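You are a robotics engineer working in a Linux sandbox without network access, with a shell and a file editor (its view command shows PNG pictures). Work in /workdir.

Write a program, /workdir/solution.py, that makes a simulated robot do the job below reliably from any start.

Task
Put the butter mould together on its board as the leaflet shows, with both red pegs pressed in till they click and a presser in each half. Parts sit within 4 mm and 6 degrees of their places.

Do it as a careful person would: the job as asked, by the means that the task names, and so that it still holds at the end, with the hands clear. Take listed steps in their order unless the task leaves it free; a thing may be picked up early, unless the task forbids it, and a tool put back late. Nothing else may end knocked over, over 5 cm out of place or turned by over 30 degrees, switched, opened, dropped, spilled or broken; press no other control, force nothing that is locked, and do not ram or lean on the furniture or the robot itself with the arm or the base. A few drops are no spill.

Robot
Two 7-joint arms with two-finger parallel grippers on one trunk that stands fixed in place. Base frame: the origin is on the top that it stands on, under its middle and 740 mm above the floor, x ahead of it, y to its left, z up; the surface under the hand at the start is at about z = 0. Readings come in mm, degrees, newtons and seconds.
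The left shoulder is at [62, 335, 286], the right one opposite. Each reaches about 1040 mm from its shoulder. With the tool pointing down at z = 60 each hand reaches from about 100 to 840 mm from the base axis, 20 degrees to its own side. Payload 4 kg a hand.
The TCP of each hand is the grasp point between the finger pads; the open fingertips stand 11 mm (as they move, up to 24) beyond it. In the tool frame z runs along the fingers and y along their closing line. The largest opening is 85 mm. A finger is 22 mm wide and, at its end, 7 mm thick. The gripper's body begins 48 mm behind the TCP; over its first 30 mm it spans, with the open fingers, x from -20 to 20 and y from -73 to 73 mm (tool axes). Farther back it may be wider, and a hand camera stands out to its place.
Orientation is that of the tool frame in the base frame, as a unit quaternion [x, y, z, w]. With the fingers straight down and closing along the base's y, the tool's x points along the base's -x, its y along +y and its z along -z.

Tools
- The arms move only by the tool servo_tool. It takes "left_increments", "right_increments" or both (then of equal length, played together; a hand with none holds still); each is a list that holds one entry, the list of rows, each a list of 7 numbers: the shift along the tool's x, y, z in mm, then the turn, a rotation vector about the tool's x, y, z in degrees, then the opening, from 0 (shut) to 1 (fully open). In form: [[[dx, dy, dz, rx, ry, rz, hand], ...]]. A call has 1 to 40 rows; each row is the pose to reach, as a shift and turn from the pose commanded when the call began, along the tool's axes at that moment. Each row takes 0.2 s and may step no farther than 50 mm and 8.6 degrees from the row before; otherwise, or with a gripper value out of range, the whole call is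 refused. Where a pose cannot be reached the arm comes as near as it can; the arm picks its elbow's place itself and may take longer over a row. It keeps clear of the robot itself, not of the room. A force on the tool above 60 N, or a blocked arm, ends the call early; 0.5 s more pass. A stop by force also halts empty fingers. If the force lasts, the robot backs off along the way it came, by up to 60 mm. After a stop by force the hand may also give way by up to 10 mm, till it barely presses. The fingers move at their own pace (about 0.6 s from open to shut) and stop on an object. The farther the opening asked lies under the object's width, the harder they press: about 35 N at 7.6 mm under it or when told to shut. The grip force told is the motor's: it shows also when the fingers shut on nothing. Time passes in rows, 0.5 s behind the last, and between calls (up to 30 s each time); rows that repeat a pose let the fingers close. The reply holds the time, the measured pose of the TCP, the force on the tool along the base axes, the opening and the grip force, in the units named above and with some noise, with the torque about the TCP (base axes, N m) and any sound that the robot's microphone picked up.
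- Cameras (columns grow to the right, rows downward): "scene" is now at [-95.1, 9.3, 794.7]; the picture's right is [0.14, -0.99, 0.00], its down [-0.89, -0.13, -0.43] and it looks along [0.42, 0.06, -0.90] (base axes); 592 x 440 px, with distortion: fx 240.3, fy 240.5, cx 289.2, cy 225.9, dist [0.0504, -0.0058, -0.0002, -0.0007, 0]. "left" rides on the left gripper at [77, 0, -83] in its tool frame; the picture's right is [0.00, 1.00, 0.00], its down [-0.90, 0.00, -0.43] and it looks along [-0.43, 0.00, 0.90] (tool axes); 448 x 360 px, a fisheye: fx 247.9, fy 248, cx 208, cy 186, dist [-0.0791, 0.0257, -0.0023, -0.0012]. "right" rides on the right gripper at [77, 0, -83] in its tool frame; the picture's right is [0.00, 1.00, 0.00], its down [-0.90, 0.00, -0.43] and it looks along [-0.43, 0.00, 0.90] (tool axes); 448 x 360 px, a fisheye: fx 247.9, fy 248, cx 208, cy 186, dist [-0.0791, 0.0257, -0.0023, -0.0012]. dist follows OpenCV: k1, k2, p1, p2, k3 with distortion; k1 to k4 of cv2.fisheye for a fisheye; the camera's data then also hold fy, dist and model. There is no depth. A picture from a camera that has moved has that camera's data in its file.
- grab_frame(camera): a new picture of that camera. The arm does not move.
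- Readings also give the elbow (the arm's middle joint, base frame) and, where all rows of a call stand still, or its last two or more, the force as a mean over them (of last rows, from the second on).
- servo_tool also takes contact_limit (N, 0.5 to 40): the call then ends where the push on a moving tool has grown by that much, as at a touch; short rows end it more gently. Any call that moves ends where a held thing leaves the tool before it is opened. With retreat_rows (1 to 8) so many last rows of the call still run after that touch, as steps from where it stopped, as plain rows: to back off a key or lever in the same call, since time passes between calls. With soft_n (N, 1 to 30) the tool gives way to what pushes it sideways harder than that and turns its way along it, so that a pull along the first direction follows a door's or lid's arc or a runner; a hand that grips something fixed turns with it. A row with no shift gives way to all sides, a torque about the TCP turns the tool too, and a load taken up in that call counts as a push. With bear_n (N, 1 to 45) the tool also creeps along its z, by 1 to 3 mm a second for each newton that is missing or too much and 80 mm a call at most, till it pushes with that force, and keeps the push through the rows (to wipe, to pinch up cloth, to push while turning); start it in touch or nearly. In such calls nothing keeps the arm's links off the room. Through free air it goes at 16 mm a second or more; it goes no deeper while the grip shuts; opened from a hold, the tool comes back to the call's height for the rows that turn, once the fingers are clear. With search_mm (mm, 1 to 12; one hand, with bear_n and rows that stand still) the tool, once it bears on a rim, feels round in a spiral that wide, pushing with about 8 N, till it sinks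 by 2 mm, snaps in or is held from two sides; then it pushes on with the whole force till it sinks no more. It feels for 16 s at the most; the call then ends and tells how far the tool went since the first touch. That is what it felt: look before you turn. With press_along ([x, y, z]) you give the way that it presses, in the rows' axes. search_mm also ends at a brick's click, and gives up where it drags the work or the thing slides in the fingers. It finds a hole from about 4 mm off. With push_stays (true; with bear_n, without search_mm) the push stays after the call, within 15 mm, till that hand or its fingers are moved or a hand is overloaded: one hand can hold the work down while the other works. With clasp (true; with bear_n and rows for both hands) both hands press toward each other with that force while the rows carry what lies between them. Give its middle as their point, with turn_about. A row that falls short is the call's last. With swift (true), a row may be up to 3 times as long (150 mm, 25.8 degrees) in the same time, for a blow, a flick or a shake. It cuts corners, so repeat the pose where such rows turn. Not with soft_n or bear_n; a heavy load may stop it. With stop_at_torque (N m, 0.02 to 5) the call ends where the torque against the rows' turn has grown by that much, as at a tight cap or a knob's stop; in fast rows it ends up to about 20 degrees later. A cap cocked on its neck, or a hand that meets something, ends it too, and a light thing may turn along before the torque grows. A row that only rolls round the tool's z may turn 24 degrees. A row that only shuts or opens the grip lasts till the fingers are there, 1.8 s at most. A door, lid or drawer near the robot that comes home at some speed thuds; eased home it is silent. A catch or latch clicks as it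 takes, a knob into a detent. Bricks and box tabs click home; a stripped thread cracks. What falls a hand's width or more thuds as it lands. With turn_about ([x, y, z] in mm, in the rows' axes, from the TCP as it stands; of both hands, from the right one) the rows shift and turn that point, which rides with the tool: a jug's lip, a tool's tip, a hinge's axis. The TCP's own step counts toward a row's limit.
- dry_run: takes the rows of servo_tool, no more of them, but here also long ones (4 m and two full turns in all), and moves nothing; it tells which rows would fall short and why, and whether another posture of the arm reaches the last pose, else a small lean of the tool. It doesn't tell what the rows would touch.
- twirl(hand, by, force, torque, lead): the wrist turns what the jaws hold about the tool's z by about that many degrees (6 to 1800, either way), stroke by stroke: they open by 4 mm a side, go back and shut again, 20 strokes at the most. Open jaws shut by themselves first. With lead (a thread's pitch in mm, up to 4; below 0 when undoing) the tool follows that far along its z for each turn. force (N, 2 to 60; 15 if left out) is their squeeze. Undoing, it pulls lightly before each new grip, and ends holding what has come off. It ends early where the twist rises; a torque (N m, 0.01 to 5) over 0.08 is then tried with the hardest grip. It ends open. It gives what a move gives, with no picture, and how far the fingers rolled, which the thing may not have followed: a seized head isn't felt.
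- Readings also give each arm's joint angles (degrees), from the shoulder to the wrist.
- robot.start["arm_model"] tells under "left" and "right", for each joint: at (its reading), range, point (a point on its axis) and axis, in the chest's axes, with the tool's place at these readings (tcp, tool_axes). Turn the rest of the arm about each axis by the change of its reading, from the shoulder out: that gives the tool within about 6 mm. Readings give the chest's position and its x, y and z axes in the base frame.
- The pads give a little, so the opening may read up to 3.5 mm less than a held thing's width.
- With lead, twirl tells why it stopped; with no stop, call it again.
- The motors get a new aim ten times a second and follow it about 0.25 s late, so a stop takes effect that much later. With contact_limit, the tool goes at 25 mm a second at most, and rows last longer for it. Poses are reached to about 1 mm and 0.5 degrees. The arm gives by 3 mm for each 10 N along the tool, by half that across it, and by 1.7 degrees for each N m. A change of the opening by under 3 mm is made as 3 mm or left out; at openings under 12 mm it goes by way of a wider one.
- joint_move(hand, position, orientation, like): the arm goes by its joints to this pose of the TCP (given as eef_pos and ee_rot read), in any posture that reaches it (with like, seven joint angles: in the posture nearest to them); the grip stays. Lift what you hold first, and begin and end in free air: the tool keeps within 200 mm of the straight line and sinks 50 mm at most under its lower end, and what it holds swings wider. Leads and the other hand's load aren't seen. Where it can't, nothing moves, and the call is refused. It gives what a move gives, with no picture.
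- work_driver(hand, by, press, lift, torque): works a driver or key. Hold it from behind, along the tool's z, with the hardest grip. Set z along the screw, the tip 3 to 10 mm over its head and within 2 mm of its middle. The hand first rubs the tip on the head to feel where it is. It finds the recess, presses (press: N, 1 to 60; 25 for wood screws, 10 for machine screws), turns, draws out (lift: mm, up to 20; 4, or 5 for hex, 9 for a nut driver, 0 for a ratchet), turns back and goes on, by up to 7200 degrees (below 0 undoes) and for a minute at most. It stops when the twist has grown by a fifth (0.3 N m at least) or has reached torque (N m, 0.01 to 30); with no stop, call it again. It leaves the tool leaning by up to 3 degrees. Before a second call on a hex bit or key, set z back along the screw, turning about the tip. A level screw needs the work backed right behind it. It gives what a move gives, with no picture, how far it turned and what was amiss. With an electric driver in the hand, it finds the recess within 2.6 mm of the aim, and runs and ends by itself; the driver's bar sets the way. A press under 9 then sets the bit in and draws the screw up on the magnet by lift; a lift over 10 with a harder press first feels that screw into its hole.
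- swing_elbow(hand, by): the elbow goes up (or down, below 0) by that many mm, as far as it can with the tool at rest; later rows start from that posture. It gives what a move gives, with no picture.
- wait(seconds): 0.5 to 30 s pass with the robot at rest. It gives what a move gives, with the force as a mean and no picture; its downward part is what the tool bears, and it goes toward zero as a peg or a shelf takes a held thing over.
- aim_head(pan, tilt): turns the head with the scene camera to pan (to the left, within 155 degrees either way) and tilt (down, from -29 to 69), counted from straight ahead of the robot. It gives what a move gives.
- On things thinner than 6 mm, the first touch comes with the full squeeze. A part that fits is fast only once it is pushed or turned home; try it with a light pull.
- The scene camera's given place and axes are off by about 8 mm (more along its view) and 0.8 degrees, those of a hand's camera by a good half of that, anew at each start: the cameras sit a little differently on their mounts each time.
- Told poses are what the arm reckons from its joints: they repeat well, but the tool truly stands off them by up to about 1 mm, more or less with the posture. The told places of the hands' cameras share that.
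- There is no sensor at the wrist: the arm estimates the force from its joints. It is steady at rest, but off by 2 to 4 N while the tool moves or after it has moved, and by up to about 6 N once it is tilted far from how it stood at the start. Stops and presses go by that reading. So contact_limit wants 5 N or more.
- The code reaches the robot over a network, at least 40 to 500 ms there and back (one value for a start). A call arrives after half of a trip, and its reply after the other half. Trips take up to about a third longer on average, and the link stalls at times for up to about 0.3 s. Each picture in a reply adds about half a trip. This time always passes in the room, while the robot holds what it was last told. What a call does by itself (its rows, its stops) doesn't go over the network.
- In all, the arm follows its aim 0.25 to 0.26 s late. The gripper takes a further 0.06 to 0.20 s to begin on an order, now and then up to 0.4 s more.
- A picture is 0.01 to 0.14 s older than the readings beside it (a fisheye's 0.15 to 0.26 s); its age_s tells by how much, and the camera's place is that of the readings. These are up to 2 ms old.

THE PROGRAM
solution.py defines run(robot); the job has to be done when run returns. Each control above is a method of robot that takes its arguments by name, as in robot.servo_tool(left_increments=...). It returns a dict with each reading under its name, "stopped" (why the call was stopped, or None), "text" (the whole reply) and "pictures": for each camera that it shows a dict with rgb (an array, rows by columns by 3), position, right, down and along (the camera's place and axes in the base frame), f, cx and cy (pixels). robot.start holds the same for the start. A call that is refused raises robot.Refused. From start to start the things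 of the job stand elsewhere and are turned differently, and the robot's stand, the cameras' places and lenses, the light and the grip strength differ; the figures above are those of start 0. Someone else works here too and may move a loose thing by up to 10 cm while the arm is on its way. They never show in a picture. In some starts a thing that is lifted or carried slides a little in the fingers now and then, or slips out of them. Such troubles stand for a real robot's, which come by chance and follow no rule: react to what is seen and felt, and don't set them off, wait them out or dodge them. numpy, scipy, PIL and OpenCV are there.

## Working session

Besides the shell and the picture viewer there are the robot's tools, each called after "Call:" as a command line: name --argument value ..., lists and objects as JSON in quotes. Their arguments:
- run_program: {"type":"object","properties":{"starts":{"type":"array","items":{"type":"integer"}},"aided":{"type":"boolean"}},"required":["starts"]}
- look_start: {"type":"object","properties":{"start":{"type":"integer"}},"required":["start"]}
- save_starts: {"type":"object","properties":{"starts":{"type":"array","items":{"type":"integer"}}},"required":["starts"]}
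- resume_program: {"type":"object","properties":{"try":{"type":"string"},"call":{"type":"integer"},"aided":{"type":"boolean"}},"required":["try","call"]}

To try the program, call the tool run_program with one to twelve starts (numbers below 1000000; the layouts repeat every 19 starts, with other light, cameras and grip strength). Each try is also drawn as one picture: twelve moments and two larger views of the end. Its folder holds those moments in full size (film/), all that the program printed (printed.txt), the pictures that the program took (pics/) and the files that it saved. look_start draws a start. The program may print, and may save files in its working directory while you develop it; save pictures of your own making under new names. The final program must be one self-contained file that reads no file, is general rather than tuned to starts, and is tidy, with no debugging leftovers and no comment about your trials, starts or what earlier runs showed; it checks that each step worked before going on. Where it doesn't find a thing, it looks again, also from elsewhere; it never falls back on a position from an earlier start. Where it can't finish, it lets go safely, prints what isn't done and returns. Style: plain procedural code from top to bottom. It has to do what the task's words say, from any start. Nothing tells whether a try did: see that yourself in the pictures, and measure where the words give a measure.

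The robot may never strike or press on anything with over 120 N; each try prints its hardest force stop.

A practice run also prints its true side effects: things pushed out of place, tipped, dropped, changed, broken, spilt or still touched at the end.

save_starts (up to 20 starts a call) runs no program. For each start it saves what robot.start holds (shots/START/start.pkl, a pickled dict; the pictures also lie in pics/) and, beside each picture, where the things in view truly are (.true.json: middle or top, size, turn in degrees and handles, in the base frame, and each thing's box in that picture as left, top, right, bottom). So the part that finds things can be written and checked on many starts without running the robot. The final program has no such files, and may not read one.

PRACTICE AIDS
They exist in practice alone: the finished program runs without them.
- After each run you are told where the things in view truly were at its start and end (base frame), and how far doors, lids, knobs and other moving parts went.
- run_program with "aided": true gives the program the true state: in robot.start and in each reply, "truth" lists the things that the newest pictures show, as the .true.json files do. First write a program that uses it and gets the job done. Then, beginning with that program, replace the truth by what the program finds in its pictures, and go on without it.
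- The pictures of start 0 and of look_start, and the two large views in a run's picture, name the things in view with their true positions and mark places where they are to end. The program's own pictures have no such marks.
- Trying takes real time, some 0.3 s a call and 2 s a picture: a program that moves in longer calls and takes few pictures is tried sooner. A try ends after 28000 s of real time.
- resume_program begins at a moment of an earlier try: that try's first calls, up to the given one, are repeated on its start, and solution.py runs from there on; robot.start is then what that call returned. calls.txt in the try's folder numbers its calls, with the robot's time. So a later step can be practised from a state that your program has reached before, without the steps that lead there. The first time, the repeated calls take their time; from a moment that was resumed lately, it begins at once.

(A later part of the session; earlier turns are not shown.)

```bash
cd /workdir && cat src/d_table.py src/d_zfind.py src/e_arms.py
```

```text
# ---------------------------------------------------------------- the table top

def depth_image(view, solids):
    """How far each pixel's ray runs before it meets a hider or one of these solids; 0 where the arms are."""
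    rays = view["rays"][::2, ::2]
    depth = np.full(rays.shape[:2], 1e4)
    for form, T in view["hiders"] + solids:
        depth = np.minimum(depth, ray_entries(form, T, view["T"][:3, 3], rays.reshape(-1, 3)).reshape(depth.shape))
    return np.kron(depth, np.ones((2, 2)))[:len(view["free"]), :view["free"].shape[1]] * view["free"]


def inside(box, points, margin=0.0):
    T, low, high = box
    local = apply(inv(T), points)[..., :2]
    return ((local > np.array(low[:2]) + margin) & (local < np.array(high[:2]) - margin)).all(-1)


def bare_wood(view, table, usual=None):
    """The pixels that show the table's own colour, and that colour; it is near the usual one if that is known."""
    pixels = (depth_image(view, []) > 5e3) & inside(table, on_level(view, view["rays"]), 10)
    near = lambda colour: pixels & (np.abs(view["tint"] - colour) < (0.6, 0.06, 0.07)).all(2)
    sure = pixels if usual is None else near(usual)
    if sure.sum() > 2000:
        usual = np.median(view["tint"][sure], axis=0)
    elif usual is None:
        usual = np.median(view["tint"][view["free"]], axis=0)
    return near(usual), usual


def grain_matches(a, b, table):
    """Pairs of pixels in two views that show the same patch of the table's grain."""
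    middle = (a["T"][:3, 3] + b["T"][:3, 3]) / 2 * (1, 1, 0)
    grid = middle + np.dstack([*np.meshgrid(*[np.arange(-280.0, 281)] * 2), np.zeros((561, 561))])
    maps, usable = [], True
    for view in (a, b):
        pixels = project(view, grid)
        light = sample(np.ascontiguousarray(view["tint"][..., 0]), pixels, cv2.INTER_CUBIC)
        maps.append(cv2.GaussianBlur(light, (0, 0), 1.0) - cv2.GaussianBlur(light, (0, 0), 5.0))
        usable = usable & (cv2.blur(np.float32(lookup(bare_wood(view, table)[0], pixels)), (47, 47)) > 0.97)
    pairs, patch, reach = [], 20, 16
    for row, column in np.argwhere(usable[40:-40:20, 40:-40:20]) * 20 + 40:
        cut = lambda image, half: image[row - half:row + half + 1, column - half:column + half + 1]
        likeness = cv2.matchTemplate(cut(maps[1], patch + reach), cut(maps[0], patch), cv2.TM_CCOEFF_NORMED)
        _, best, _, (i, j) = cv2.minMaxLoc(likeness)
        if best < 0.6 or min(i, j) < 1 or max(i, j) >= 2 * reach:
            continue
        n = likeness[j - 1:j + 2, i - 1:i + 2]
        mixed = (n[0, 2] + n[2, 0] - n[2, 2] - n[0, 0]) / 4
        bend = np.array([[2 * best - n[1, 2] - n[1, 0], mixed], [mixed, 2 * best - n[2, 1] - n[0, 1]]])
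        if np.linalg.eigvalsh(bend)[0] > 0.003:
            shift = np.array([i, j]) - reach + np.linalg.solve(bend, (n[1, 2] - n[1, 0], n[2, 1] - n[0, 1])) / 2
            pairs.append([project(a, grid[row, column]), project(b, grid[row, column] + np.r_[shift, 0])])
    return np.array(pairs).reshape(-1, 2, 2)


def find_mount(views, table):
    """How a hand camera sits off its told place: so that its views of the table's grain agree."""
    def remount(mount):
        for view in views:
            view["T"] = view["told"] @ untwist(mount)

    def misses(mount):
        remount(mount)
        return np.concatenate([(on_level(a, rays_of(a, pairs[:, 0])) - on_level(b, rays_of(b, pairs[:, 1])))[:, :2].ravel()
                               for a, b, pairs in matches] + [mount / (12, 12, 25, 1.5, 1.5, 1.5)])

    mount = twist(inv(views[0]["told"]) @ views[0]["T"])
    for scale in (2.0, 0.6):
        matches = [(a, b, grain_matches(a, b, table)) for k, a in enumerate(views) for b in views[:k]]
        mount = least_squares(misses, mount, loss="cauchy", f_scale=scale, x_scale=(1, 1, 1, 0.2, 0.2, 0.2)).x
        agreeing = (np.abs(misses(mount)[:-6]).reshape(-1, 2).max(1) < 1.5).sum()
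    for view in views:
        view["rays"] = rays_of(view, pixel_grid(view))
    return mount, agreeing


# ---------------------------------------------------------------- finding things
# A colour is a tint (brightness, red over green, green over blue, as logarithms less the table's)
# with the lower triangle of the matrix that spreads it.

COLOURS = {
    "table": [((0.0, 0.0, 0.0), (0.28, -0.022, 0.021, -0.016, 0.008, 0.014))],
    "pine": [((-0.1, 0.13, 0.15), (0.22, -0.036, 0.026, -0.024, 0.013, 0.026))],
    "light": [((0.14, 0.03, 0.1), (0.24, -0.042, 0.028, -0.036, 0.027, 0.022)),
              ((-0.55, 0.13, 0.18), (0.3, -0.03, 0.03, -0.037, 0.028, 0.04))],
    "dark": [((-0.27, 0.17, 0.02), (0.27, -0.068, 0.056, -0.06, 0.06, 0.03)),
             ((-0.86, 0.26, 0.22), (0.38, -0.047, 0.094, -0.074, 0.092, 0.049)),
             ((-1.45, 0.45, 0.43), (0.28, -0.031, 0.073, 0.017, 0.103, 0.09))],
    "brown": [((-0.68, 0.2, 0.18), (0.43, -0.036, 0.03, -0.028, 0.025, 0.038))],
    "red": [((-0.34, 0.62, -0.01), (0.35, -0.112, 0.13, -0.082, 0.016, 0.06))],
    "glaze": [((-0.77, 0.36, 0.24), (0.28, -0.052, 0.053, -0.091, 0.099, 0.05)),
              ((0.15, -0.1, -0.08), (0.3, -0.015, 0.02, -0.041, 0.01, 0.021))],
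    "paper": [((0.36, -0.13, -0.15), (0.22, -0.018, 0.028, -0.012, 0.012, 0.02))],
}


def add_clues(view, table_colour):
    """Gives a view how likely each pixel is to show each colour, and the direction of its edges."""
    tint, densities = view["tint"] - np.float32(table_colour), {}
    for name, parts in COLOURS.items():
        densities[name] = 0
        for mean, triangle in parts:
            spread = np.zeros((3, 3), np.float32)
            spread[np.tril_indices(3)] = triangle
            square = (((tint - np.float32(mean)) @ np.linalg.inv(spread).T) ** 2).sum(2)
            densities[name] += (1 + square / 10) ** -6.5 / (16 * spread.diagonal().prod() * len(parts))
    rivals = densities["table"] + 0.1 * sum(densities.values()) + 0.3
    view["likely"] = {name: density / (density + rivals) for name, density in densities.items()}
    smooth = cv2.GaussianBlur(view["signal"], (0, 0), 0.8)
    gx, gy = [cv2.Sobel(smooth, -1, *order) / (8 * smooth[..., :1] + 200) for order in ((1, 0), (0, 1))]
    xx, yy, xy = (gx * gx).sum(2), (gy * gy).sum(2), (gx * gy).sum(2)
    view["edges"] = cv2.GaussianBlur(np.dstack([yy - xx, -2 * xy]) / (xx + yy + 0.03 ** 2)[..., None], (0, 0), 1.5)
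    return view


def posed(poses, points, origin=1.0):
    return np.einsum("nij,mj->nmi", poses[:, :3, :3], points) + origin * poses[:, None, :3, 3]


def sighted(view, depth, points):
    """The pixels of these points, and how much the view tells about each: nothing where it is hidden."""
    pixels, reach = project(view, points), np.linalg.norm(points - view["T"][:3, 3], axis=-1)
    return pixels, (lookup(depth, pixels) > reach - 4) * np.minimum(450 / reach, 1.5) ** 2


def colour_score(wood, points, views, depths):
    """For each row of points, how well the views show the colour there (0 to 1)."""
    total, amount = 0.0, 0.06 * points.shape[1]
    for view, depth in zip(views, depths):
        pixels, weight = sighted(view, depth, points)
        total, amount = total + (weight * lookup(view["likely"][wood], pixels)).sum(1), amount + weight.sum(1)
    return total / amount


def edge_score(form, poses, views, depths):
    """For each pose, how well the views show edges along the shape's (about 0 to 1)."""
    keep = np.flatnonzero(form["crease"] | (np.arange(len(form["crease"])) % 3 == 0))
    keep = np.random.default_rng(0).permutation(keep)[:90]
    points, along = posed(poses, form["points"][keep]), posed(poses, form["along"][keep], 0)
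    total, amount = 0.0, 4.0
    for view, depth in zip(views, depths):
        to_eye = np.einsum("nji,nj->ni", poses[:, :3, :3], view["T"][:3, 3] - poses[:, :3, 3])[:, None] - form["points"][keep]
        a, b = (to_eye * form["n1"][keep]).sum(2) > 0, (to_eye * form["n2"][keep]).sum(2) > 0
        pixels, weight = sighted(view, depth, points)
        u, v = np.moveaxis(project(view, points + along) - pixels, 2, 0)
        weight = weight * np.where(a != b, 1.0, 0.4 * (a & form["crease"][keep]))
        field = lookup(view["edges"], pixels)
        fit = (field[..., 0] * (u * u - v * v) + field[..., 1] * 2 * u * v) / (u * u + v * v + 0.01)
        total, amount = total + (weight * fit).sum(1), amount + weight.sum(1)
    return total / amount


def best_poses(form, poses, views, depths, count, spacing):
    """The few poses, well apart, at which the shape's colour and edges suit the views best."""
    for body, kept in ((8, 4000), (40, 1000)):
        score = np.concatenate([colour_score(form["wood"], posed(some, form["body"][:body]), views, depths)
                                for some in np.array_split(poses, len(poses) // 4000 + 1)])
        order = np.argsort(-score)[:kept]
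        poses, score = poses[order], score[order]
    score, best = score + 1.5 * edge_score(form, poses, views, depths), []
    middles = posed(poses, form["middle"][None])[:, 0]
    while len(best) < count and score.max() > 0.3:
        best.append(poses[score.argmax()])
        turned = np.abs(poses[:, :3, 0] @ best[-1][:3, 0]) < 0.95
        apart = np.linalg.norm(middles - middles[score.argmax()], axis=1) > spacing
        score = np.where(apart | (turned & (len(form["boxes"]) > 0)), score, -1)
    return best


def search_level(form, rest, span, cells, views, depths, count):
    """The likeliest poses of a shape that rests so over one of the cells, turned by up to span degrees."""
    if len(cells) > 5000:
        heights = np.percentile(apply(rest, form["body"])[:, 2], (20, 50, 80))
        score = colour_score(form["wood"], cells[:, None] + heights[:, None] * Z, views, depths)
        cells = cells[np.argsort(-score)[:min((score > 0.2).sum(), 1500)]]
    turns = np.array([turn(Z, yaw) @ rest for yaw in np.arange(0, span, max(400 / form["radius"], 3))])
    poses = np.tile(turns, (len(cells), 1, 1))
    poses[:, :3, 3] += np.repeat(cells, len(turns), axis=0)
    return best_poses(form, poses, views, depths, count, 0.2 * form["radius"] + 4) if len(cells) else []


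def cells_in(box, step):
    T, low, high = box
    x, y = np.meshgrid(np.arange(low[0], high[0], step), np.arange(low[1], high[1], step))
    return apply(T, np.column_stack([x.ravel(), y.ravel(), 0 * x.ravel()]))


def find_table(view):
    """The table top as a box whose x points to the wall: the place that holds the most wood, with the least round it."""
    tint = view["tint"] - bare_wood(view, (np.eye(4), (-50, -300), (400, 300)))[1]
    warmth = np.minimum(tint[..., 1] + 0.05, tint[..., 2]) + 0.08 * np.maximum(tint[..., 0], 0)
    votes = np.float32(np.clip((warmth + 0.07) / 0.03, -1, 1) * view["free"])
    grid, places = cells_in((np.eye(4), (-1400, -1400), (1400, 1400)), 10.0).reshape(280, 280, 3), []
    near = (grid[..., 0] > 0) & (np.abs(grid[..., :2]) < TABLE / 2).all(2)
    for yaw in range(-80, 81):
        tally = lookup(votes, project(view, apply(turn(Z, yaw), grid)))
        inner, outer = [cv2.boxFilter(tally, -1, (int(x), int(y)), normalize=False) for x, y in (TABLE / 10, TABLE / 10 + 12)]
        score = (2 * inner - outer)[near]
        places.append((score.max(), yaw, grid[near][score.argmax()]))
    _, yaw, middle = max(places, key=lambda place: place[0])
    return turn(Z, yaw) @ pose(middle), -TABLE / 2, TABLE / 2


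def find_leaflet(views, table):
    """The pose of the leaflet's leaning face: paper just inside its rim, and none just outside."""
    depths = [depth_image(view, []) for view in views]
    poses = np.array([pose(cell) @ turn(Z, yaw_of(table[0]) - 90 + yaw) @ turn(X, -27) for yaw in range(-30, 31, 3)
                      for cell in cells_in((table[0], (0, -450), (330, 450)), 12.0) + 3 * Z])
    angles = np.radians(np.arange(0, 360, 6))
    rim = np.column_stack([np.cos(angles), 0 * angles, np.sin(angles)])
    rim /= np.abs(rim).max(1, keepdims=True)
    margins = np.resize((10, 18, 45), 60)[:, None] * rim
    for count, kept in ((4, 3000), (1, 1)):
        inner, outer = [colour_score("paper", posed(poses, (rim * (210, 0, 148) + 148 * Z + way * margins)[::count]),
                                     views, depths) for way in (-1, 1)]
        poses = poses[np.argsort(outer - inner)[:kept]]
    return poses[0], (inner - outer).max()

# ---------------------------------------------------------------- kinematics

def arm_at_zero(start, hand):
    """The arm's joint points, axes and tool pose in the base frame with all joints at zero."""
    chest, model = pose(start["chest position"], np.array(start["chest axes"], float).T), start["arm_model"][hand]
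    points, axes = apply(chest, model["point"]), unit(np.array(model["axis"], float) @ chest[:3, :3].T)
    tool = chest @ pose(model["tcp"], Rotation.from_matrix(np.array(model["tool_axes"], float).T).as_matrix())
    for j in range(7):
        back = pose(points[j]) @ turn(axes[j], -model["at"][j]) @ pose(-points[j])
        points[j + 1:], axes[j + 1:], tool = apply(back, points[j + 1:]), axes[j + 1:] @ back[:3, :3].T, back @ tool
    return dict(points=np.vstack([points, tool[:3, 3]]), axes=axes, rotation=tool[:3, :3],
                limits=np.array(model["range"], float), shoulder=np.r_[points[0, :2], points[1, 2]])


def forward(arm, joints):
    """For rows of joint angles: the joints' points with the TCP, their axes, and the tool's poses."""
    joints = np.radians(np.atleast_2d(joints))
    R = np.tile(np.eye(3), (len(joints), 1, 1))
    points, axes = np.tile(arm["points"], (len(joints), 1, 1)), np.empty((len(joints), 7, 3))
    for j in range(7):
        axes[:, j] = R @ arm["axes"][j]
        R = R @ Rotation.from_rotvec(joints[:, j, None] * arm["axes"][j]).as_matrix()
        points[:, j + 1] = points[:, j] + R @ (arm["points"][j + 1] - arm["points"][j])
    tools = np.tile(np.eye(4), (len(joints), 1, 1))
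    tools[:, :3, :3], tools[:, :3, 3] = R @ arm["rotation"], points[:, 7]
    return points, axes, tools


def joint_room(arm, joints):
    return np.minimum(joints - arm["limits"][:, 0], arm["limits"][:, 1] - joints).min(-1)


def follow(arm, joints, T, rounds=5):
    """The joint angles nearest to these that put the tool at T, and whether they do."""
    joints = np.array(np.atleast_2d(joints), float)
    for k in range(rounds + 1):
        points, axes, tools = forward(arm, joints)
        spin = Rotation.from_matrix(T[:3, :3] @ tools[:, :3, :3].transpose(0, 2, 1)).as_rotvec()
        miss = np.hstack([T[:3, 3] - points[:, 7], 200 * spin])
        if k < rounds:
            J = np.concatenate([np.cross(axes, points[:, 7:] - points[:, :7]), 200 * axes], 2)
            step = J @ np.linalg.solve(J.transpose(0, 2, 1) @ J + 25 * np.eye(6), miss[..., None])
            joints += np.degrees(np.clip(step[..., 0], -0.3, 0.3))
    return joints, np.linalg.norm(miss, axis=1) < 1


def postures(arm, T):
    """Joint angles with the elbow up that put the tool at T, with their costs."""
    heights = arm["points"][:, 2]
    upper, fore = heights[3] - heights[1], heights[5] - heights[3]
    to_wrist = T[:3, 3] - T[:3, 2] * (heights[7] - heights[5]) - arm["shoulder"]
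    span, way = np.linalg.norm(to_wrist), unit(to_wrist)
    bend = (span ** 2 - upper ** 2 - fore ** 2) / (2 * upper * fore)
    if not -0.83 < bend < 0.97:
        return np.zeros((0, 7)), np.zeros(0)
    swivel, up = np.radians([0, -12, 12, -25, 25, -40, 40])[:, None], unit(Z - way * way[2])
    along = (span ** 2 + upper ** 2 - fore ** 2) / (2 * span)
    elbow = way * along + np.sqrt(upper ** 2 - along ** 2) * (np.cos(swivel) * up + np.sin(swivel) * np.cross(way, up))
    hinge = unit(np.cross(elbow, to_wrist))
    links = [np.stack([np.cross(hinge, z), hinge, z], 2) for z in (unit(elbow), unit(to_wrist - elbow))]
    shoulder, wrist = euler_zyz(links[0]), euler_zyz(links[1].transpose(0, 2, 1) @ T[:3, :3] @ arm["rotation"].T)
    backward = np.abs(shoulder[:, 2]) > 90
    shoulder[backward] = shoulder[backward] * (1, -1, 1) + (180, 0, 180)
    joints = np.column_stack([shoulder, np.full(len(wrist), np.degrees(np.arccos(bend))), wrist])
    joints, reached = follow(arm, joints * np.sign(arm["axes"].sum(1)), T, 3)
    joints = (joints + 180) % 360 - 180
    room = joint_room(arm, joints)
    cost = 0.3 * np.degrees(np.abs(swivel[:, 0])) + 0.05 * np.abs(joints[:, 4]) + 2 * np.maximum(12 - room, 0)
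    keep = reached & (room > 3) & (np.abs(joints[:, 4]) < 100)
    return joints[keep], cost[keep]


def euler_zyz(R):
    """Turns about z, y and z that make up each rotation."""
    first, last = np.arctan2(R[:, 1, 2], R[:, 0, 2]), np.arctan2(R[:, 2, 1], -R[:, 2, 0])
    return np.degrees(np.column_stack([first, np.arccos(np.clip(R[:, 2, 2], -1, 1)), last]))


# ---------------------------------------------------------------- clearance
# The moving parts of the robot are balls (x, y, z, radius); what they must miss are posed boxes.

def hand_balls(width):
    tip, y = finger_reach(width), width / 2
    finger = [(x, y + 3.5, tip - 3.5, 3.6) for x in (-7.5, 0, 7.5)]
    finger += [(x, y + 6.5, tip - back, 6.8) for x in (-4.5, 4.5) for back in (13, 22, 31, 40)]
    finger += [(x, y + out, tip - back, 9) for x in (-6, 6) for out, back in ((8, 50), (24, 52))]
    finger += [(x, out, z, 13) for x in (-7, 7) for out, z in ((40 + 0.55 * y, tip - 72), (55 + 0.2 * y, tip - 92))]
    body = [(0, 0, -68, 22), (0, 18, -70, 22), (0, -18, -70, 22), (-44, 0, -96, 20), (-44, 0, -112, 20),
            (82, 0, -100, 25), (55, 0, -115, 15), (55, 28, -155, 31), (55, -28, -155, 31),
            (0, 0, -115, 42), (0, 0, -160, 42), (0, 0, -205, 42), (0, 0, -250, 45), (0, 0, -300, 52)]
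    return np.array(finger + [(x, -y, z, r) for x, y, z, r in finger] + body, float)


def part_balls(kind, T):
    """Small balls that outline a part at a pose."""
    points = SHAPES[kind]["points"]
    points = points[::len(points) // 70 + 1]
    return np.column_stack([apply(T, points), np.full(len(points), 2.0)])


def posed_balls(balls, tools):
    """Balls that ride with the tool, at each of its poses: (pose, ball, 4)."""
    tools = np.reshape(tools, (-1, 4, 4))
    centres = np.einsum("nij,mj->nmi", tools[:, :3, :3], balls[:, :3]) + tools[:, None, :3, 3]
    return np.concatenate([centres, np.broadcast_to(balls[:, 3:], centres.shape[:2] + (1,))], 2)


def link_balls(points):
    """Balls along the upper arm and the forearm, from rows of joint points."""
    shares = np.linspace(0.2, 1, 5)[:, None]
    centres = np.concatenate([points[:, None, a] + shares * (points[:, None, b] - points[:, None, a])
                              for a, b in ((1, 3), (3, 5))], 1)
    return np.concatenate([centres, np.full(centres.shape[:2] + (1,), 52.0)], 2)


def box_clearance(balls, boxes):
    """For each row of balls the least distance to the boxes (pose, low, high); below 0 inside one."""
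    least = np.full(len(balls), 300.0)
    for T, low, high in boxes:
        beyond = np.abs(apply(inv(T), balls[..., :3]) - (np.add(low, high)) / 2) - np.subtract(high, low) / 2
        distance = np.linalg.norm(np.maximum(beyond, 0), axis=-1) + np.minimum(beyond.max(-1), 0)
        least = np.minimum(least, (distance - balls[..., 3]).min(1))
    return least


def ball_clearance(balls, others):
    apart = np.linalg.norm(balls[:, :, None, :3] - others[:, :3], axis=-1)
    return (apart - balls[:, :, None, 3] - others[:, 3]).min((1, 2))


def solids(job, skip=()):
    """The shapes and poses of the known things that stand on the table or in the mould."""
    return [(SHAPES[thing["kind"]], thing["pose"]) for thing in job["things"] if not any(thing is t for t in skip)]


def column_balls(arm):
    x, y, z = arm["shoulder"]
    return np.array([(x, y, h, 49) for h in range(15, 230, 30)] + [(x, y, z, 66)], float)


MAST = np.array([(0, 0, 20, 50), (-45, 0, 80, 30), (0, 0, 80, 30), (45, 0, 80, 30), (-95, 0, 795, 80)]
                + [(-0.176 * z, 0, z, 30) for z in range(110, 800, 35)], float)


def arm_balls(job, hand, joints):
    points, _, tools = forward(job["arms"][hand], joints)
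    return np.concatenate([link_balls(points), posed_balls(hand_balls(85.0), tools)], 1)


def tool_clearance(job, tools, balls, skip=()):
    """How far the balls that ride with the tool stay from everything but the arms' moving links."""
    balls = posed_balls(balls, tools)
    things = [(T, low, high) for form, T in solids(job, skip) for low, high in form["hulls"]]
    fixed = np.vstack([MAST] + [column_balls(arm) for arm in job["arms"].values()])
    return np.min([(balls[..., 2] - balls[..., 3]).min(1), box_clearance(balls, things),
                   box_clearance(balls, job["room"]) - 8, ball_clearance(balls, fixed) - 10], axis=0)


def link_clearance(job, hand, joints):
    balls = link_balls(forward(job["arms"][hand], joints)[0])
    fixed = np.vstack([MAST, column_balls(job["arms"][other(hand)])])
    return np.minimum(box_clearance(balls, job["room"]) - 8, ball_clearance(balls, fixed) - 10)


def other(hand):
    return HANDS[hand == "left"]


def shifted(T, shift):
    return pose(shift) @ T


def spaced(keys):
    """Joint angles from key to key in steps of a few degrees."""
    path = [keys[0]]
    for a, b in zip(keys, keys[1:]):
        count = int((np.abs(b - a) / (2.5, 2.5, 2.5, 3, 5, 4, 6)).max()) + 1
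        path += list(np.linspace(a, b, count + 1)[1:])


def leg(job, hand, start, goal, balls, partner):
    """A clear path of joint angles: direct, else by way of higher and folded postures. None without one."""
    arm = job["arms"][hand]
    ends = forward(arm, [start, goal])[2]
    for height, radius in ((0, 900), (40, 900), (120, 560), (150, 400), (170, 270), (330, 200)):
        keys = [start]
        for joints, T in zip((start, goal), ends):
            out = (T[:3, 3] - arm["shoulder"]) * (1, 1, 0)
            inward = unit(out) * min(radius - np.linalg.norm(out), 0)
            rise = max(height + ends[:, 2, 3].max() * (radius > 600) + 190 * (radius < 600) - T[2, 3], 0) * (height > 0)
            keys.append(follow(arm, joints, shifted(T, inward + rise * Z), 8)[0][0])
        path = spaced(keys + [goal])
        points, _, tools = forward(arm, path)
        riding = posed_balls(balls, tools)
        lowest = (riding[..., 2] - riding[..., 3]).min(1)
        if joint_room(arm, path[1:]).min() < min(2, joint_room(arm, start)) or lowest.min() < min(
                SAFE_HEIGHT, lowest[0], lowest[-1]) - 8:
            continue
        clear = np.minimum(tool_clearance(job, tools, balls), link_clearance(job, hand, path))
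        if partner is not None:
            clear = np.minimum(clear, ball_clearance(np.concatenate([riding, link_balls(points)], 1), partner) - 10)
        if clear.min() > min(10, clear[0] - 1, max(clear[-1] - 1, 0)):
            return path
    return None
```

```bash
cd /workdir && cat src/f_motion.py src/g_survey.py
```

```text
# ---------------------------------------------------------------- moving

DOWN = pose(rotation=np.diag([-1.0, 1.0, -1.0]))


def note(job, reply):
    """Keeps the readings of a reply."""
    for hand in HANDS:
        if hand + "_eef_pos" in reply:
            job["tool"][hand] = pose(reply[hand + "_eef_pos"], Rotation.from_quat(reply[hand + "_ee_rot"]).as_matrix())
            job["joints"][hand] = np.array(reply[hand + "_joint angles"], float)
            job["width"][hand] = float(reply[hand + "_width"])
            job["force"][hand] = np.array(reply[hand + "_ft_force"], float)
    job["clicks"] += bool(re.search("heard:.*(click|snap)", reply["text"]))
    return reply


def rows_through(start, poses, step):
    """The poses of the rows that lead through these poses, none farther than step from the last."""
    rows, last = [], start
    for k, T in enumerate(poses):
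        if k + 1 < len(poses) and max(np.divide(gap(last, poses[k + 1]), (step, 7.5))) < 1:
            continue
        six = twist(inv(last) @ T)
        count = int(max(np.divide(gap(last, T), (step, 7.5)))) + 1
        rows += [last @ untwist(six * (j + 1) / count) for j in range(count)]
        last = T
    return rows


def increments(job, hand, rows):
    start = inv(job["aim"][hand])
    return {hand + "_increments": [[[*map(float, twist(start @ T)), float(job["opening"][hand] / OPEN)] for T in rows]]}


def glide(job, hand, poses, opening=None, step=40.0, rest=1, **options):
    """Moves the tool through the poses. Gives why it was stopped, or None; unguarded, a stop is a fault."""
    if opening is not None:
        job["opening"][hand] = float(np.clip(opening, 0, OPEN))
    rows = rows_through(job["aim"][hand], poses, step)
    rows += rows[-1:] * rest
    while rows:
        count = next((k for k, T in enumerate(rows[:40]) if gap(job["aim"][hand], T)[1] > 150), 40)
        reply = note(job, job["robot"].servo_tool(**increments(job, hand, rows[:count]), **options))
        aim, rows = rows[:count][-1], rows[count:]
        off = twist(inv(aim) @ job["tool"][hand])
        astray = reply["stopped"] or np.linalg.norm(off[:3]) > 5 or np.linalg.norm(off[3:]) > 3
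        job["aim"][hand] = aim @ untwist(off * (1.0 if astray else 0.0 if options else 0.35))
        if astray and not options:
            raise RuntimeError(f"the {hand} arm didn't get there ({reply['stopped'] or 'it fell short'})")
        if astray:
            return reply["stopped"] or "it fell short"
    return None


def set_opening(job, hand, opening):
    glide(job, hand, [job["aim"][hand]], opening, rest=2)


def reachable(job, hand, poses):
    """Asks the robot whether the tool can pass through these poses from where it is."""
    return "short" not in job["robot"].dry_run(**increments(job, hand, poses))["text"]


def move_by_joints(job, hand, joints, T):
    reply = note(job, job["robot"].joint_move(
        hand=hand, position=T[:3, 3].tolist(), orientation=Rotation.from_matrix(T[:3, :3]).as_quat().tolist(),
        like=joints.tolist()))
    job["aim"][hand] = job["tool"][hand]
    if reply["stopped"]:
        raise RuntimeError(f"the {hand} arm was stopped ({reply['stopped']})")


def riding_balls(job, hand):
    """The hand's balls, with those of what it holds."""
    balls, held = hand_balls(job["width"][hand]), job["held"][hand]
    return np.vstack([balls, part_balls(held["kind"], held["in_hand"])]) if held else balls


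def travel(job, hand, T, goal, opening=None, beyond=(), may_park=True):
    """Takes the tool to T in the posture goal along a clear path. The other arm first makes way,
    also for the postures that come beyond."""
    start, balls = job["joints"][hand], riding_balls(job, hand)
    path = route(job, hand, start, goal, balls)
    if path is not None and may_park:
        make_way(job, other(hand), np.vstack([path, *beyond]))
    path = route(job, hand, start, goal, balls, arm_balls(job, other(hand), job["joints"][other(hand)])[0])
    if path is None:
        raise RuntimeError(f"no clear way for the {hand} arm")
    ahead = list(zip(path[1:], list(forward(job["arms"][hand], path)[2][1:-1]) + [T]))
    while ahead:
        count = next((k for k, (_, tool) in enumerate(ahead[:35]) if gap(job["aim"][hand], tool)[1] > 140), 35)
        tools = [tool for _, tool in ahead[:count]]
        if reachable(job, hand, tools):
            glide(job, hand, tools, opening, step=32.0 if job["held"][hand] else 45.0, rest=int(count >= len(ahead)))
        else:
            count = 10
            move_by_joints(job, hand, *ahead[:count][-1])
        ahead = ahead[count:]
    if np.abs(job["joints"][hand] - goal)[3:].max() > 25:
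        move_by_joints(job, hand, goal, T)
    if opening not in (None, job["opening"][hand]):
        set_opening(job, hand, opening)


def station(job, hand, bearing, radius, height, roll):
    """A tool pose about the arm's shoulder, fingers down; bearing counts outward from straight ahead."""
    x, y, _ = job["arms"][hand]["shoulder"]
    return flat(x, y, height, bearing * np.sign(y)) @ flat(radius, 0, 0, 180 + roll) @ DOWN


def best_posture(job, hand, T, balls):
    """The best clear posture with the tool at T, or None."""
    if tool_clearance(job, T, balls)[0] < 10:
        return None
    joints, cost = postures(job["arms"][hand], T)
    if len(joints):
        cost = np.where(link_clearance(job, hand, joints) > 10, cost, np.inf)
    return joints[cost.argmin()] if np.isfinite(cost).any() else None


def route(job, hand, start, goal, balls, partner=None):
    """A clear path of joint angles, if need be by way of a posture near the shoulder. None without one."""
    path = leg(job, hand, start, goal, balls, partner)
    stations = [station(job, hand, bearing, 230, 300, roll) for bearing in (0, -40, 40, -75, 80) for roll in (0, -90, 90)]
    for T in stations if path is None else []:
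        between = best_posture(job, hand, T, balls)
        first = None if between is None else leg(job, hand, start, between, balls, partner)
        second = None if first is None else leg(job, hand, between, goal, balls, partner)
        if second is not None:
            return np.vstack([first, second[1:]])
    return path


def make_way(job, hand, path):
    """Folds this arm away if it is near the joint path that the other arm is going to take."""
    swept = arm_balls(job, other(hand), path[::-1][::len(path) // 12 + 1])
    swept[:, 10:, 3] += 45.0 * bool(job["held"][other(hand)])
    room = lambda joints: min(ball_clearance(swept, arm_balls(job, hand, joints)[0]).min(), 110)
    now, balls, options = job["joints"][hand], riding_balls(job, hand), []
    if room(now) > 60:
        return
    for bearing in range(-75, 151, 25):
        for roll in (-90, 0, 90):
            T = station(job, hand, bearing, 240, 300, roll)
            joints = best_posture(job, hand, T, balls)
            if joints is not None and room(joints) > room(now):
                options.append((np.abs(joints - now)[[0, 6]] @ (0.1, 0.03) - room(joints), T, joints))
    partner = arm_balls(job, other(hand), job["joints"][other(hand)])[0]
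    for _, T, joints in sorted(options, key=lambda option: option[0]):
        if leg(job, hand, now, joints, balls, partner) is not None:
            return travel(job, hand, T, joints, may_park=False)


# ---------------------------------------------------------------- keeping track of the things
# A thing is a dict with its kind and pose; one that sits in the mould also has its place on the board.

COUNTS = {"board": 1, "plate": 1, "side": 2, "end": 2, "divider": 1, "peg": 2, "presser": 2,
          "rack": 1, "block": 1, "crock": 2}
PARTS = ("board", "plate", "side", "end", "divider", "peg", "presser")
ROUND = ("peg", "crock")
RACKED = {"side": 8.0, "divider": 8.0, "peg": 6.0}  # how high their feet stand in the rack and the peg block
CONFIRMED = {"peg": 0.5, "crock": 0.3, "rack": 0.55, "presser": 0.73}
STANDING = np.array([20, 20, 1.5, 0.7, 0.7, 20])


def view_of(job, camera, picture):
    balls, hiders = [MAST[MAST[:, 2] < 700]], []
    for hand in HANDS:
        links = arm_balls(job, hand, job["joints"][hand])[0]
        balls += [column_balls(job["arms"][hand]), links[:10] if hand == camera else links + (0, 0, 0, 8)]
    told = told_pose(picture)
    if camera in HANDS:
        told = job["tool"][camera] @ job["camera"][camera]
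        hiders.append((gripper_outline(job["width"][camera]), job["tool"][camera]))
    return make_view(picture, told, job["mount"].get(camera, np.zeros(6)), np.vstack(balls), hiders)


def look(job, hand):
    view = view_of(job, hand, job["robot"].grab_frame(camera=hand)["pictures"][hand])
    return add_clues(view, bare_wood(view, job["table"], job["wood"].get(hand))[1])


def find_room(job):
    """Finds the table, the wall behind it and the leaflet before anything moves."""
    robot, pictures = job["robot"], job["robot"].start["pictures"]
    for pan, tilt in ((0, 62), (25, 55), (-25, 55), (None, None)):
        views = {camera: view_of(job, camera, picture) for camera, picture in pictures.items()}
        table = job["table"] = find_table(views["scene"])
        leaflet, quality = find_leaflet([add_clues(view, bare_wood(view, table)[1]) for view in views.values()], table)
        if quality > 0.3:
            break
        if pan is None:
            raise RuntimeError("the leaflet wasn't found, so it isn't safe to move")
        robot.aim_head(pan=pan, tilt=tilt)
        pictures = {camera: robot.grab_frame(camera=camera)["pictures"][camera] for camera in HANDS + ("scene",)}
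    back, side = TABLE / 2
    job["room"] = [(leaflet, (-215, -4, 0), (215, 170, 300)), (table[0], (back - 30, -3000, -500), (2000, 3000, 2000)),
                   (table[0], (back - 130, side, -500), (2000, 3000, 2000)),
                   (table[0], (back - 130, -3000, -500), (2000, -side, 2000))]


def new_job(robot):
    job = dict(robot=robot, arms={hand: arm_at_zero(robot.start, hand) for hand in HANDS}, tool={}, joints={}, width={},
               force={}, clicks=0, things=[], doubted=[], opening=dict.fromkeys(HANDS, OPEN), held=dict.fromkeys(HANDS),
               mount={}, wood={})
    note(job, robot.start)
    job["aim"] = dict(job["tool"])
    job["camera"] = {hand: inv(job["tool"][hand]) @ told_pose(robot.start["pictures"][hand]) for hand in HANDS}
    return job


def of_kind(job, kind):
    return [thing for thing in job["things"] if thing["kind"] == kind]


def forget(job, thing):
    job["things"] = [t for t in job["things"] if t is not thing]


def missing(job, kind):
    held = [thing for thing in job["held"].values() if thing and thing["kind"] == kind]
    return COUNTS[kind] - len(of_kind(job, kind)) - len(held)


def alone(kind):
    return [(SHAPES[kind], np.eye(4))]


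def overlaps(form, T, others):
    """Whether a good part of the shape at T lies within one of the other solids, or of one of them in it."""
    share = lambda a, A, b, B: (box_clearance(np.pad(apply(A, a["body"]), ((0, 0), (0, 1)))[:, None],
                                              [(B, low, high) for low, high in b["hulls"]]) < 0).mean()
    return any(max(share(form, T, *solid), share(*solid, form, T)) > 0.2 for solid in others
               if {form["wood"], solid[0]["wood"]} != {"red", "brown"})


def judge(kind, pieces, T, views, others, depths, slack=STANDING):
    """Fits pieces near T. Gives their pose, and by how much it passes for a thing of that kind (below 0: not)."""
    form = SHAPES[kind]
    slack = slack * (1, 1, 1, 1, 1, kind not in ROUND)
    T, quality = fit_pose(pieces, T, views, others, slack, reaches=(4, 2.5, 1.5, 1, 1))
    colour = colour_score(form["wood"], posed(T[None], form["body"]), views, depths)[0]
    if (colour < 0.35 and not pieces[1:]) or overlaps(form, T, others):
        return T, -1.0
    return T, quality - CONFIRMED.get(kind, 0.66)


def likely_poses(kind, cells, views, depths, count):
    span = 1 if kind in ROUND else 180
    return [T for z in {RACKED.get(kind, 0.0), RACKED.get(kind, 0.0) * (kind == "peg")}
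            for T in search_level(SHAPES[kind], flat(0, 0, z), span, cells, views, depths, count)]


def find_missing(job, views, kinds):
    """Adds the things that the views show and that aren't known yet, the surest first."""
    cells = cells_in(job["table"], 5.0)
    for _ in range(3):
        known, found = solids(job), []
        depths = [depth_image(view, known) for view in views]
        for kind in [kind for kind in kinds if missing(job, kind)]:
            found += [(kind, *judge(kind, alone(kind), T, views, known, depths))
                      for T in likely_poses(kind, cells, views, depths, 3 + missing(job, kind))]
        for kind, T, margin in sorted(found, key=lambda candidate: -candidate[2]):
            if margin > 0 and missing(job, kind) and not overlaps(SHAPES[kind], T, solids(job)):
                job["things"].append(dict(kind=kind, pose=T))
        if len(job["things"]) == len(known):
            return


def visit_station(job, hands, cells, interest):
    """Takes pictures from over the spot where most is to be seen. Gives the hand, and the views."""
    spots = [(hand, bearing, radius) for hand in hands for bearing in range(-60, 121, 15) for radius in (270, 380, 490)]
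    gain = lambda spot: interest @ np.exp(-(np.linalg.norm(cells - station(job, *spot, 0, 0)[:3, 3], axis=1) / 300) ** 4)
    for hand, bearing, radius in sorted(spots, key=gain, reverse=True):
        stops = [(radius, 280, -90), (radius + 50, 175, 0), (radius, 280, 90)][::2 if hand in job["wood"] else 1]
        tools = [station(job, hand, bearing, *stop) for stop in stops]
        balls, now = riding_balls(job, hand), job["joints"][hand]
        goals = [best_posture(job, hand, T, balls) for T in tools]
        if any(goal is None for goal in goals):
            continue
        order = 1 if abs(goals[0][6] - now[6]) < abs(goals[-1][6] - now[6]) else -1
        if route(job, hand, now, goals[::order][0], balls) is not None:
            views = []
            for T, goal in list(zip(tools, goals))[::order]:
                travel(job, hand, T, goal, OPEN)
                views.append(look(job, hand))
            return hand, views
    raise RuntimeError("there is no clear place to look from")


def survey(job, near=None):
    """Looks from one spot after another till all the parts are known, beginning near a point if one is given."""
    cells = cells_in(job["table"], 40.0)
    cells = cells[cells[:, 0] > -60]
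    focus = apply(job["table"][0], (-30, 0, 0)) if near is None else near
    interest = 0.1 + np.exp(-(np.linalg.norm((cells - focus)[:, :2], axis=1) / (600 if near is None else 200)) ** 2)
    views = {hand: [] for hand in HANDS}
    for _ in range(10):
        free = [hand for hand in HANDS if not job["held"][hand]]
        hand, new = visit_station(job, [hand for hand in free if hand not in job["wood"]] or free, cells, interest)
        views[hand] += new
        for view in new:
            interest = interest * (1 - 0.5 * np.minimum(sighted(view, depth_image(view, []), cells)[1], 1.4))
        if hand not in job["wood"] and len(views[hand]) > len(new):
            job["mount"][hand], agreeing = find_mount(views[hand], job["table"])
            if agreeing > (300 if len(views[hand]) < 8 else 60):
                job["wood"][hand] = np.median([bare_wood(view, job["table"])[1] for view in views[hand]], axis=0)
        if len(job["wood"]) == len(HANDS):
            recent = views["left"][-6:] + views["right"][-6:]
            find_missing(job, recent, PARTS + ("block", "crock"))
            if not any(missing(job, kind) for kind in PARTS):
                return find_missing(job, recent, ("rack",))
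    raise RuntimeError("not found: " + ", ".join(kind for kind in PARTS if missing(job, kind)))


def group_of(job, thing):
    """A thing with those that go where it goes, and their shapes and poses in its frame."""
    riders = [t for t in job["things"] if "place" in t] if thing["kind"] == "board" else []
    return [thing] + riders, alone(thing["kind"]) + [(SHAPES[t["kind"]], t["place"]) for t in riders]


def relocate(job, thing, views, slack=STANDING):
    """Fits a thing anew where it was, or else nearby. False if the views don't show it."""
    (group, pieces), kind, old = group_of(job, thing), thing["kind"], thing["pose"]
    old = flat(*old[:2, 3], 0, yaw_of(old)) if kind == "board" else old
    others = solids(job, group)
    depths = [depth_image(view, others) for view in views]
    T, margin = judge(kind, pieces, old, views, others, depths, slack)
    fits = [(T, margin + 0.12 * (max(np.divide(gap(T, old), (5, 3))) < 1))]
    if fits[0][1] < 0.1:
        cells = cells_in((flat(*old[:2, 3]), (-130, -130), (130, 130)), 4.0)
        fits += [judge(kind, pieces, T @ S, views, others, depths, slack) for T in likely_poses(kind, cells, views, depths, 4)
                 for S in (symmetries(kind) if group[1:] else [np.eye(4)])]
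    T, margin = max(fits, key=lambda fit: fit[1])
    if margin < 0:
        return False
    thing["pose"] = T if group[1:] else min((T @ S for S in symmetries(kind)), key=lambda T: gap(T, old)[1])
    for rider in group[1:]:
        rider["pose"] = thing["pose"] @ rider["place"]
    return True


def look_again(job, thing):
    """Looks for a thing from over its last place, and else on the whole table."""
    near = thing["pose"][:3, 3]
    for _ in range(2):
        free = [hand for hand in HANDS if not job["held"][hand]]
        if relocate(job, thing, visit_station(job, free, near[None] * (1, 1, 0), np.ones(1))[1]):
            return
        near = near + (60, 0, 0)
    if group_of(job, thing)[0][1:]:
        raise RuntimeError("the mould isn't found")
    forget(job, thing)
    survey(job, near)


def symmetries(kind):
    return [turn(Z, angle) for angle in range(0, 360, 30 if kind == "peg" else 180)]
```

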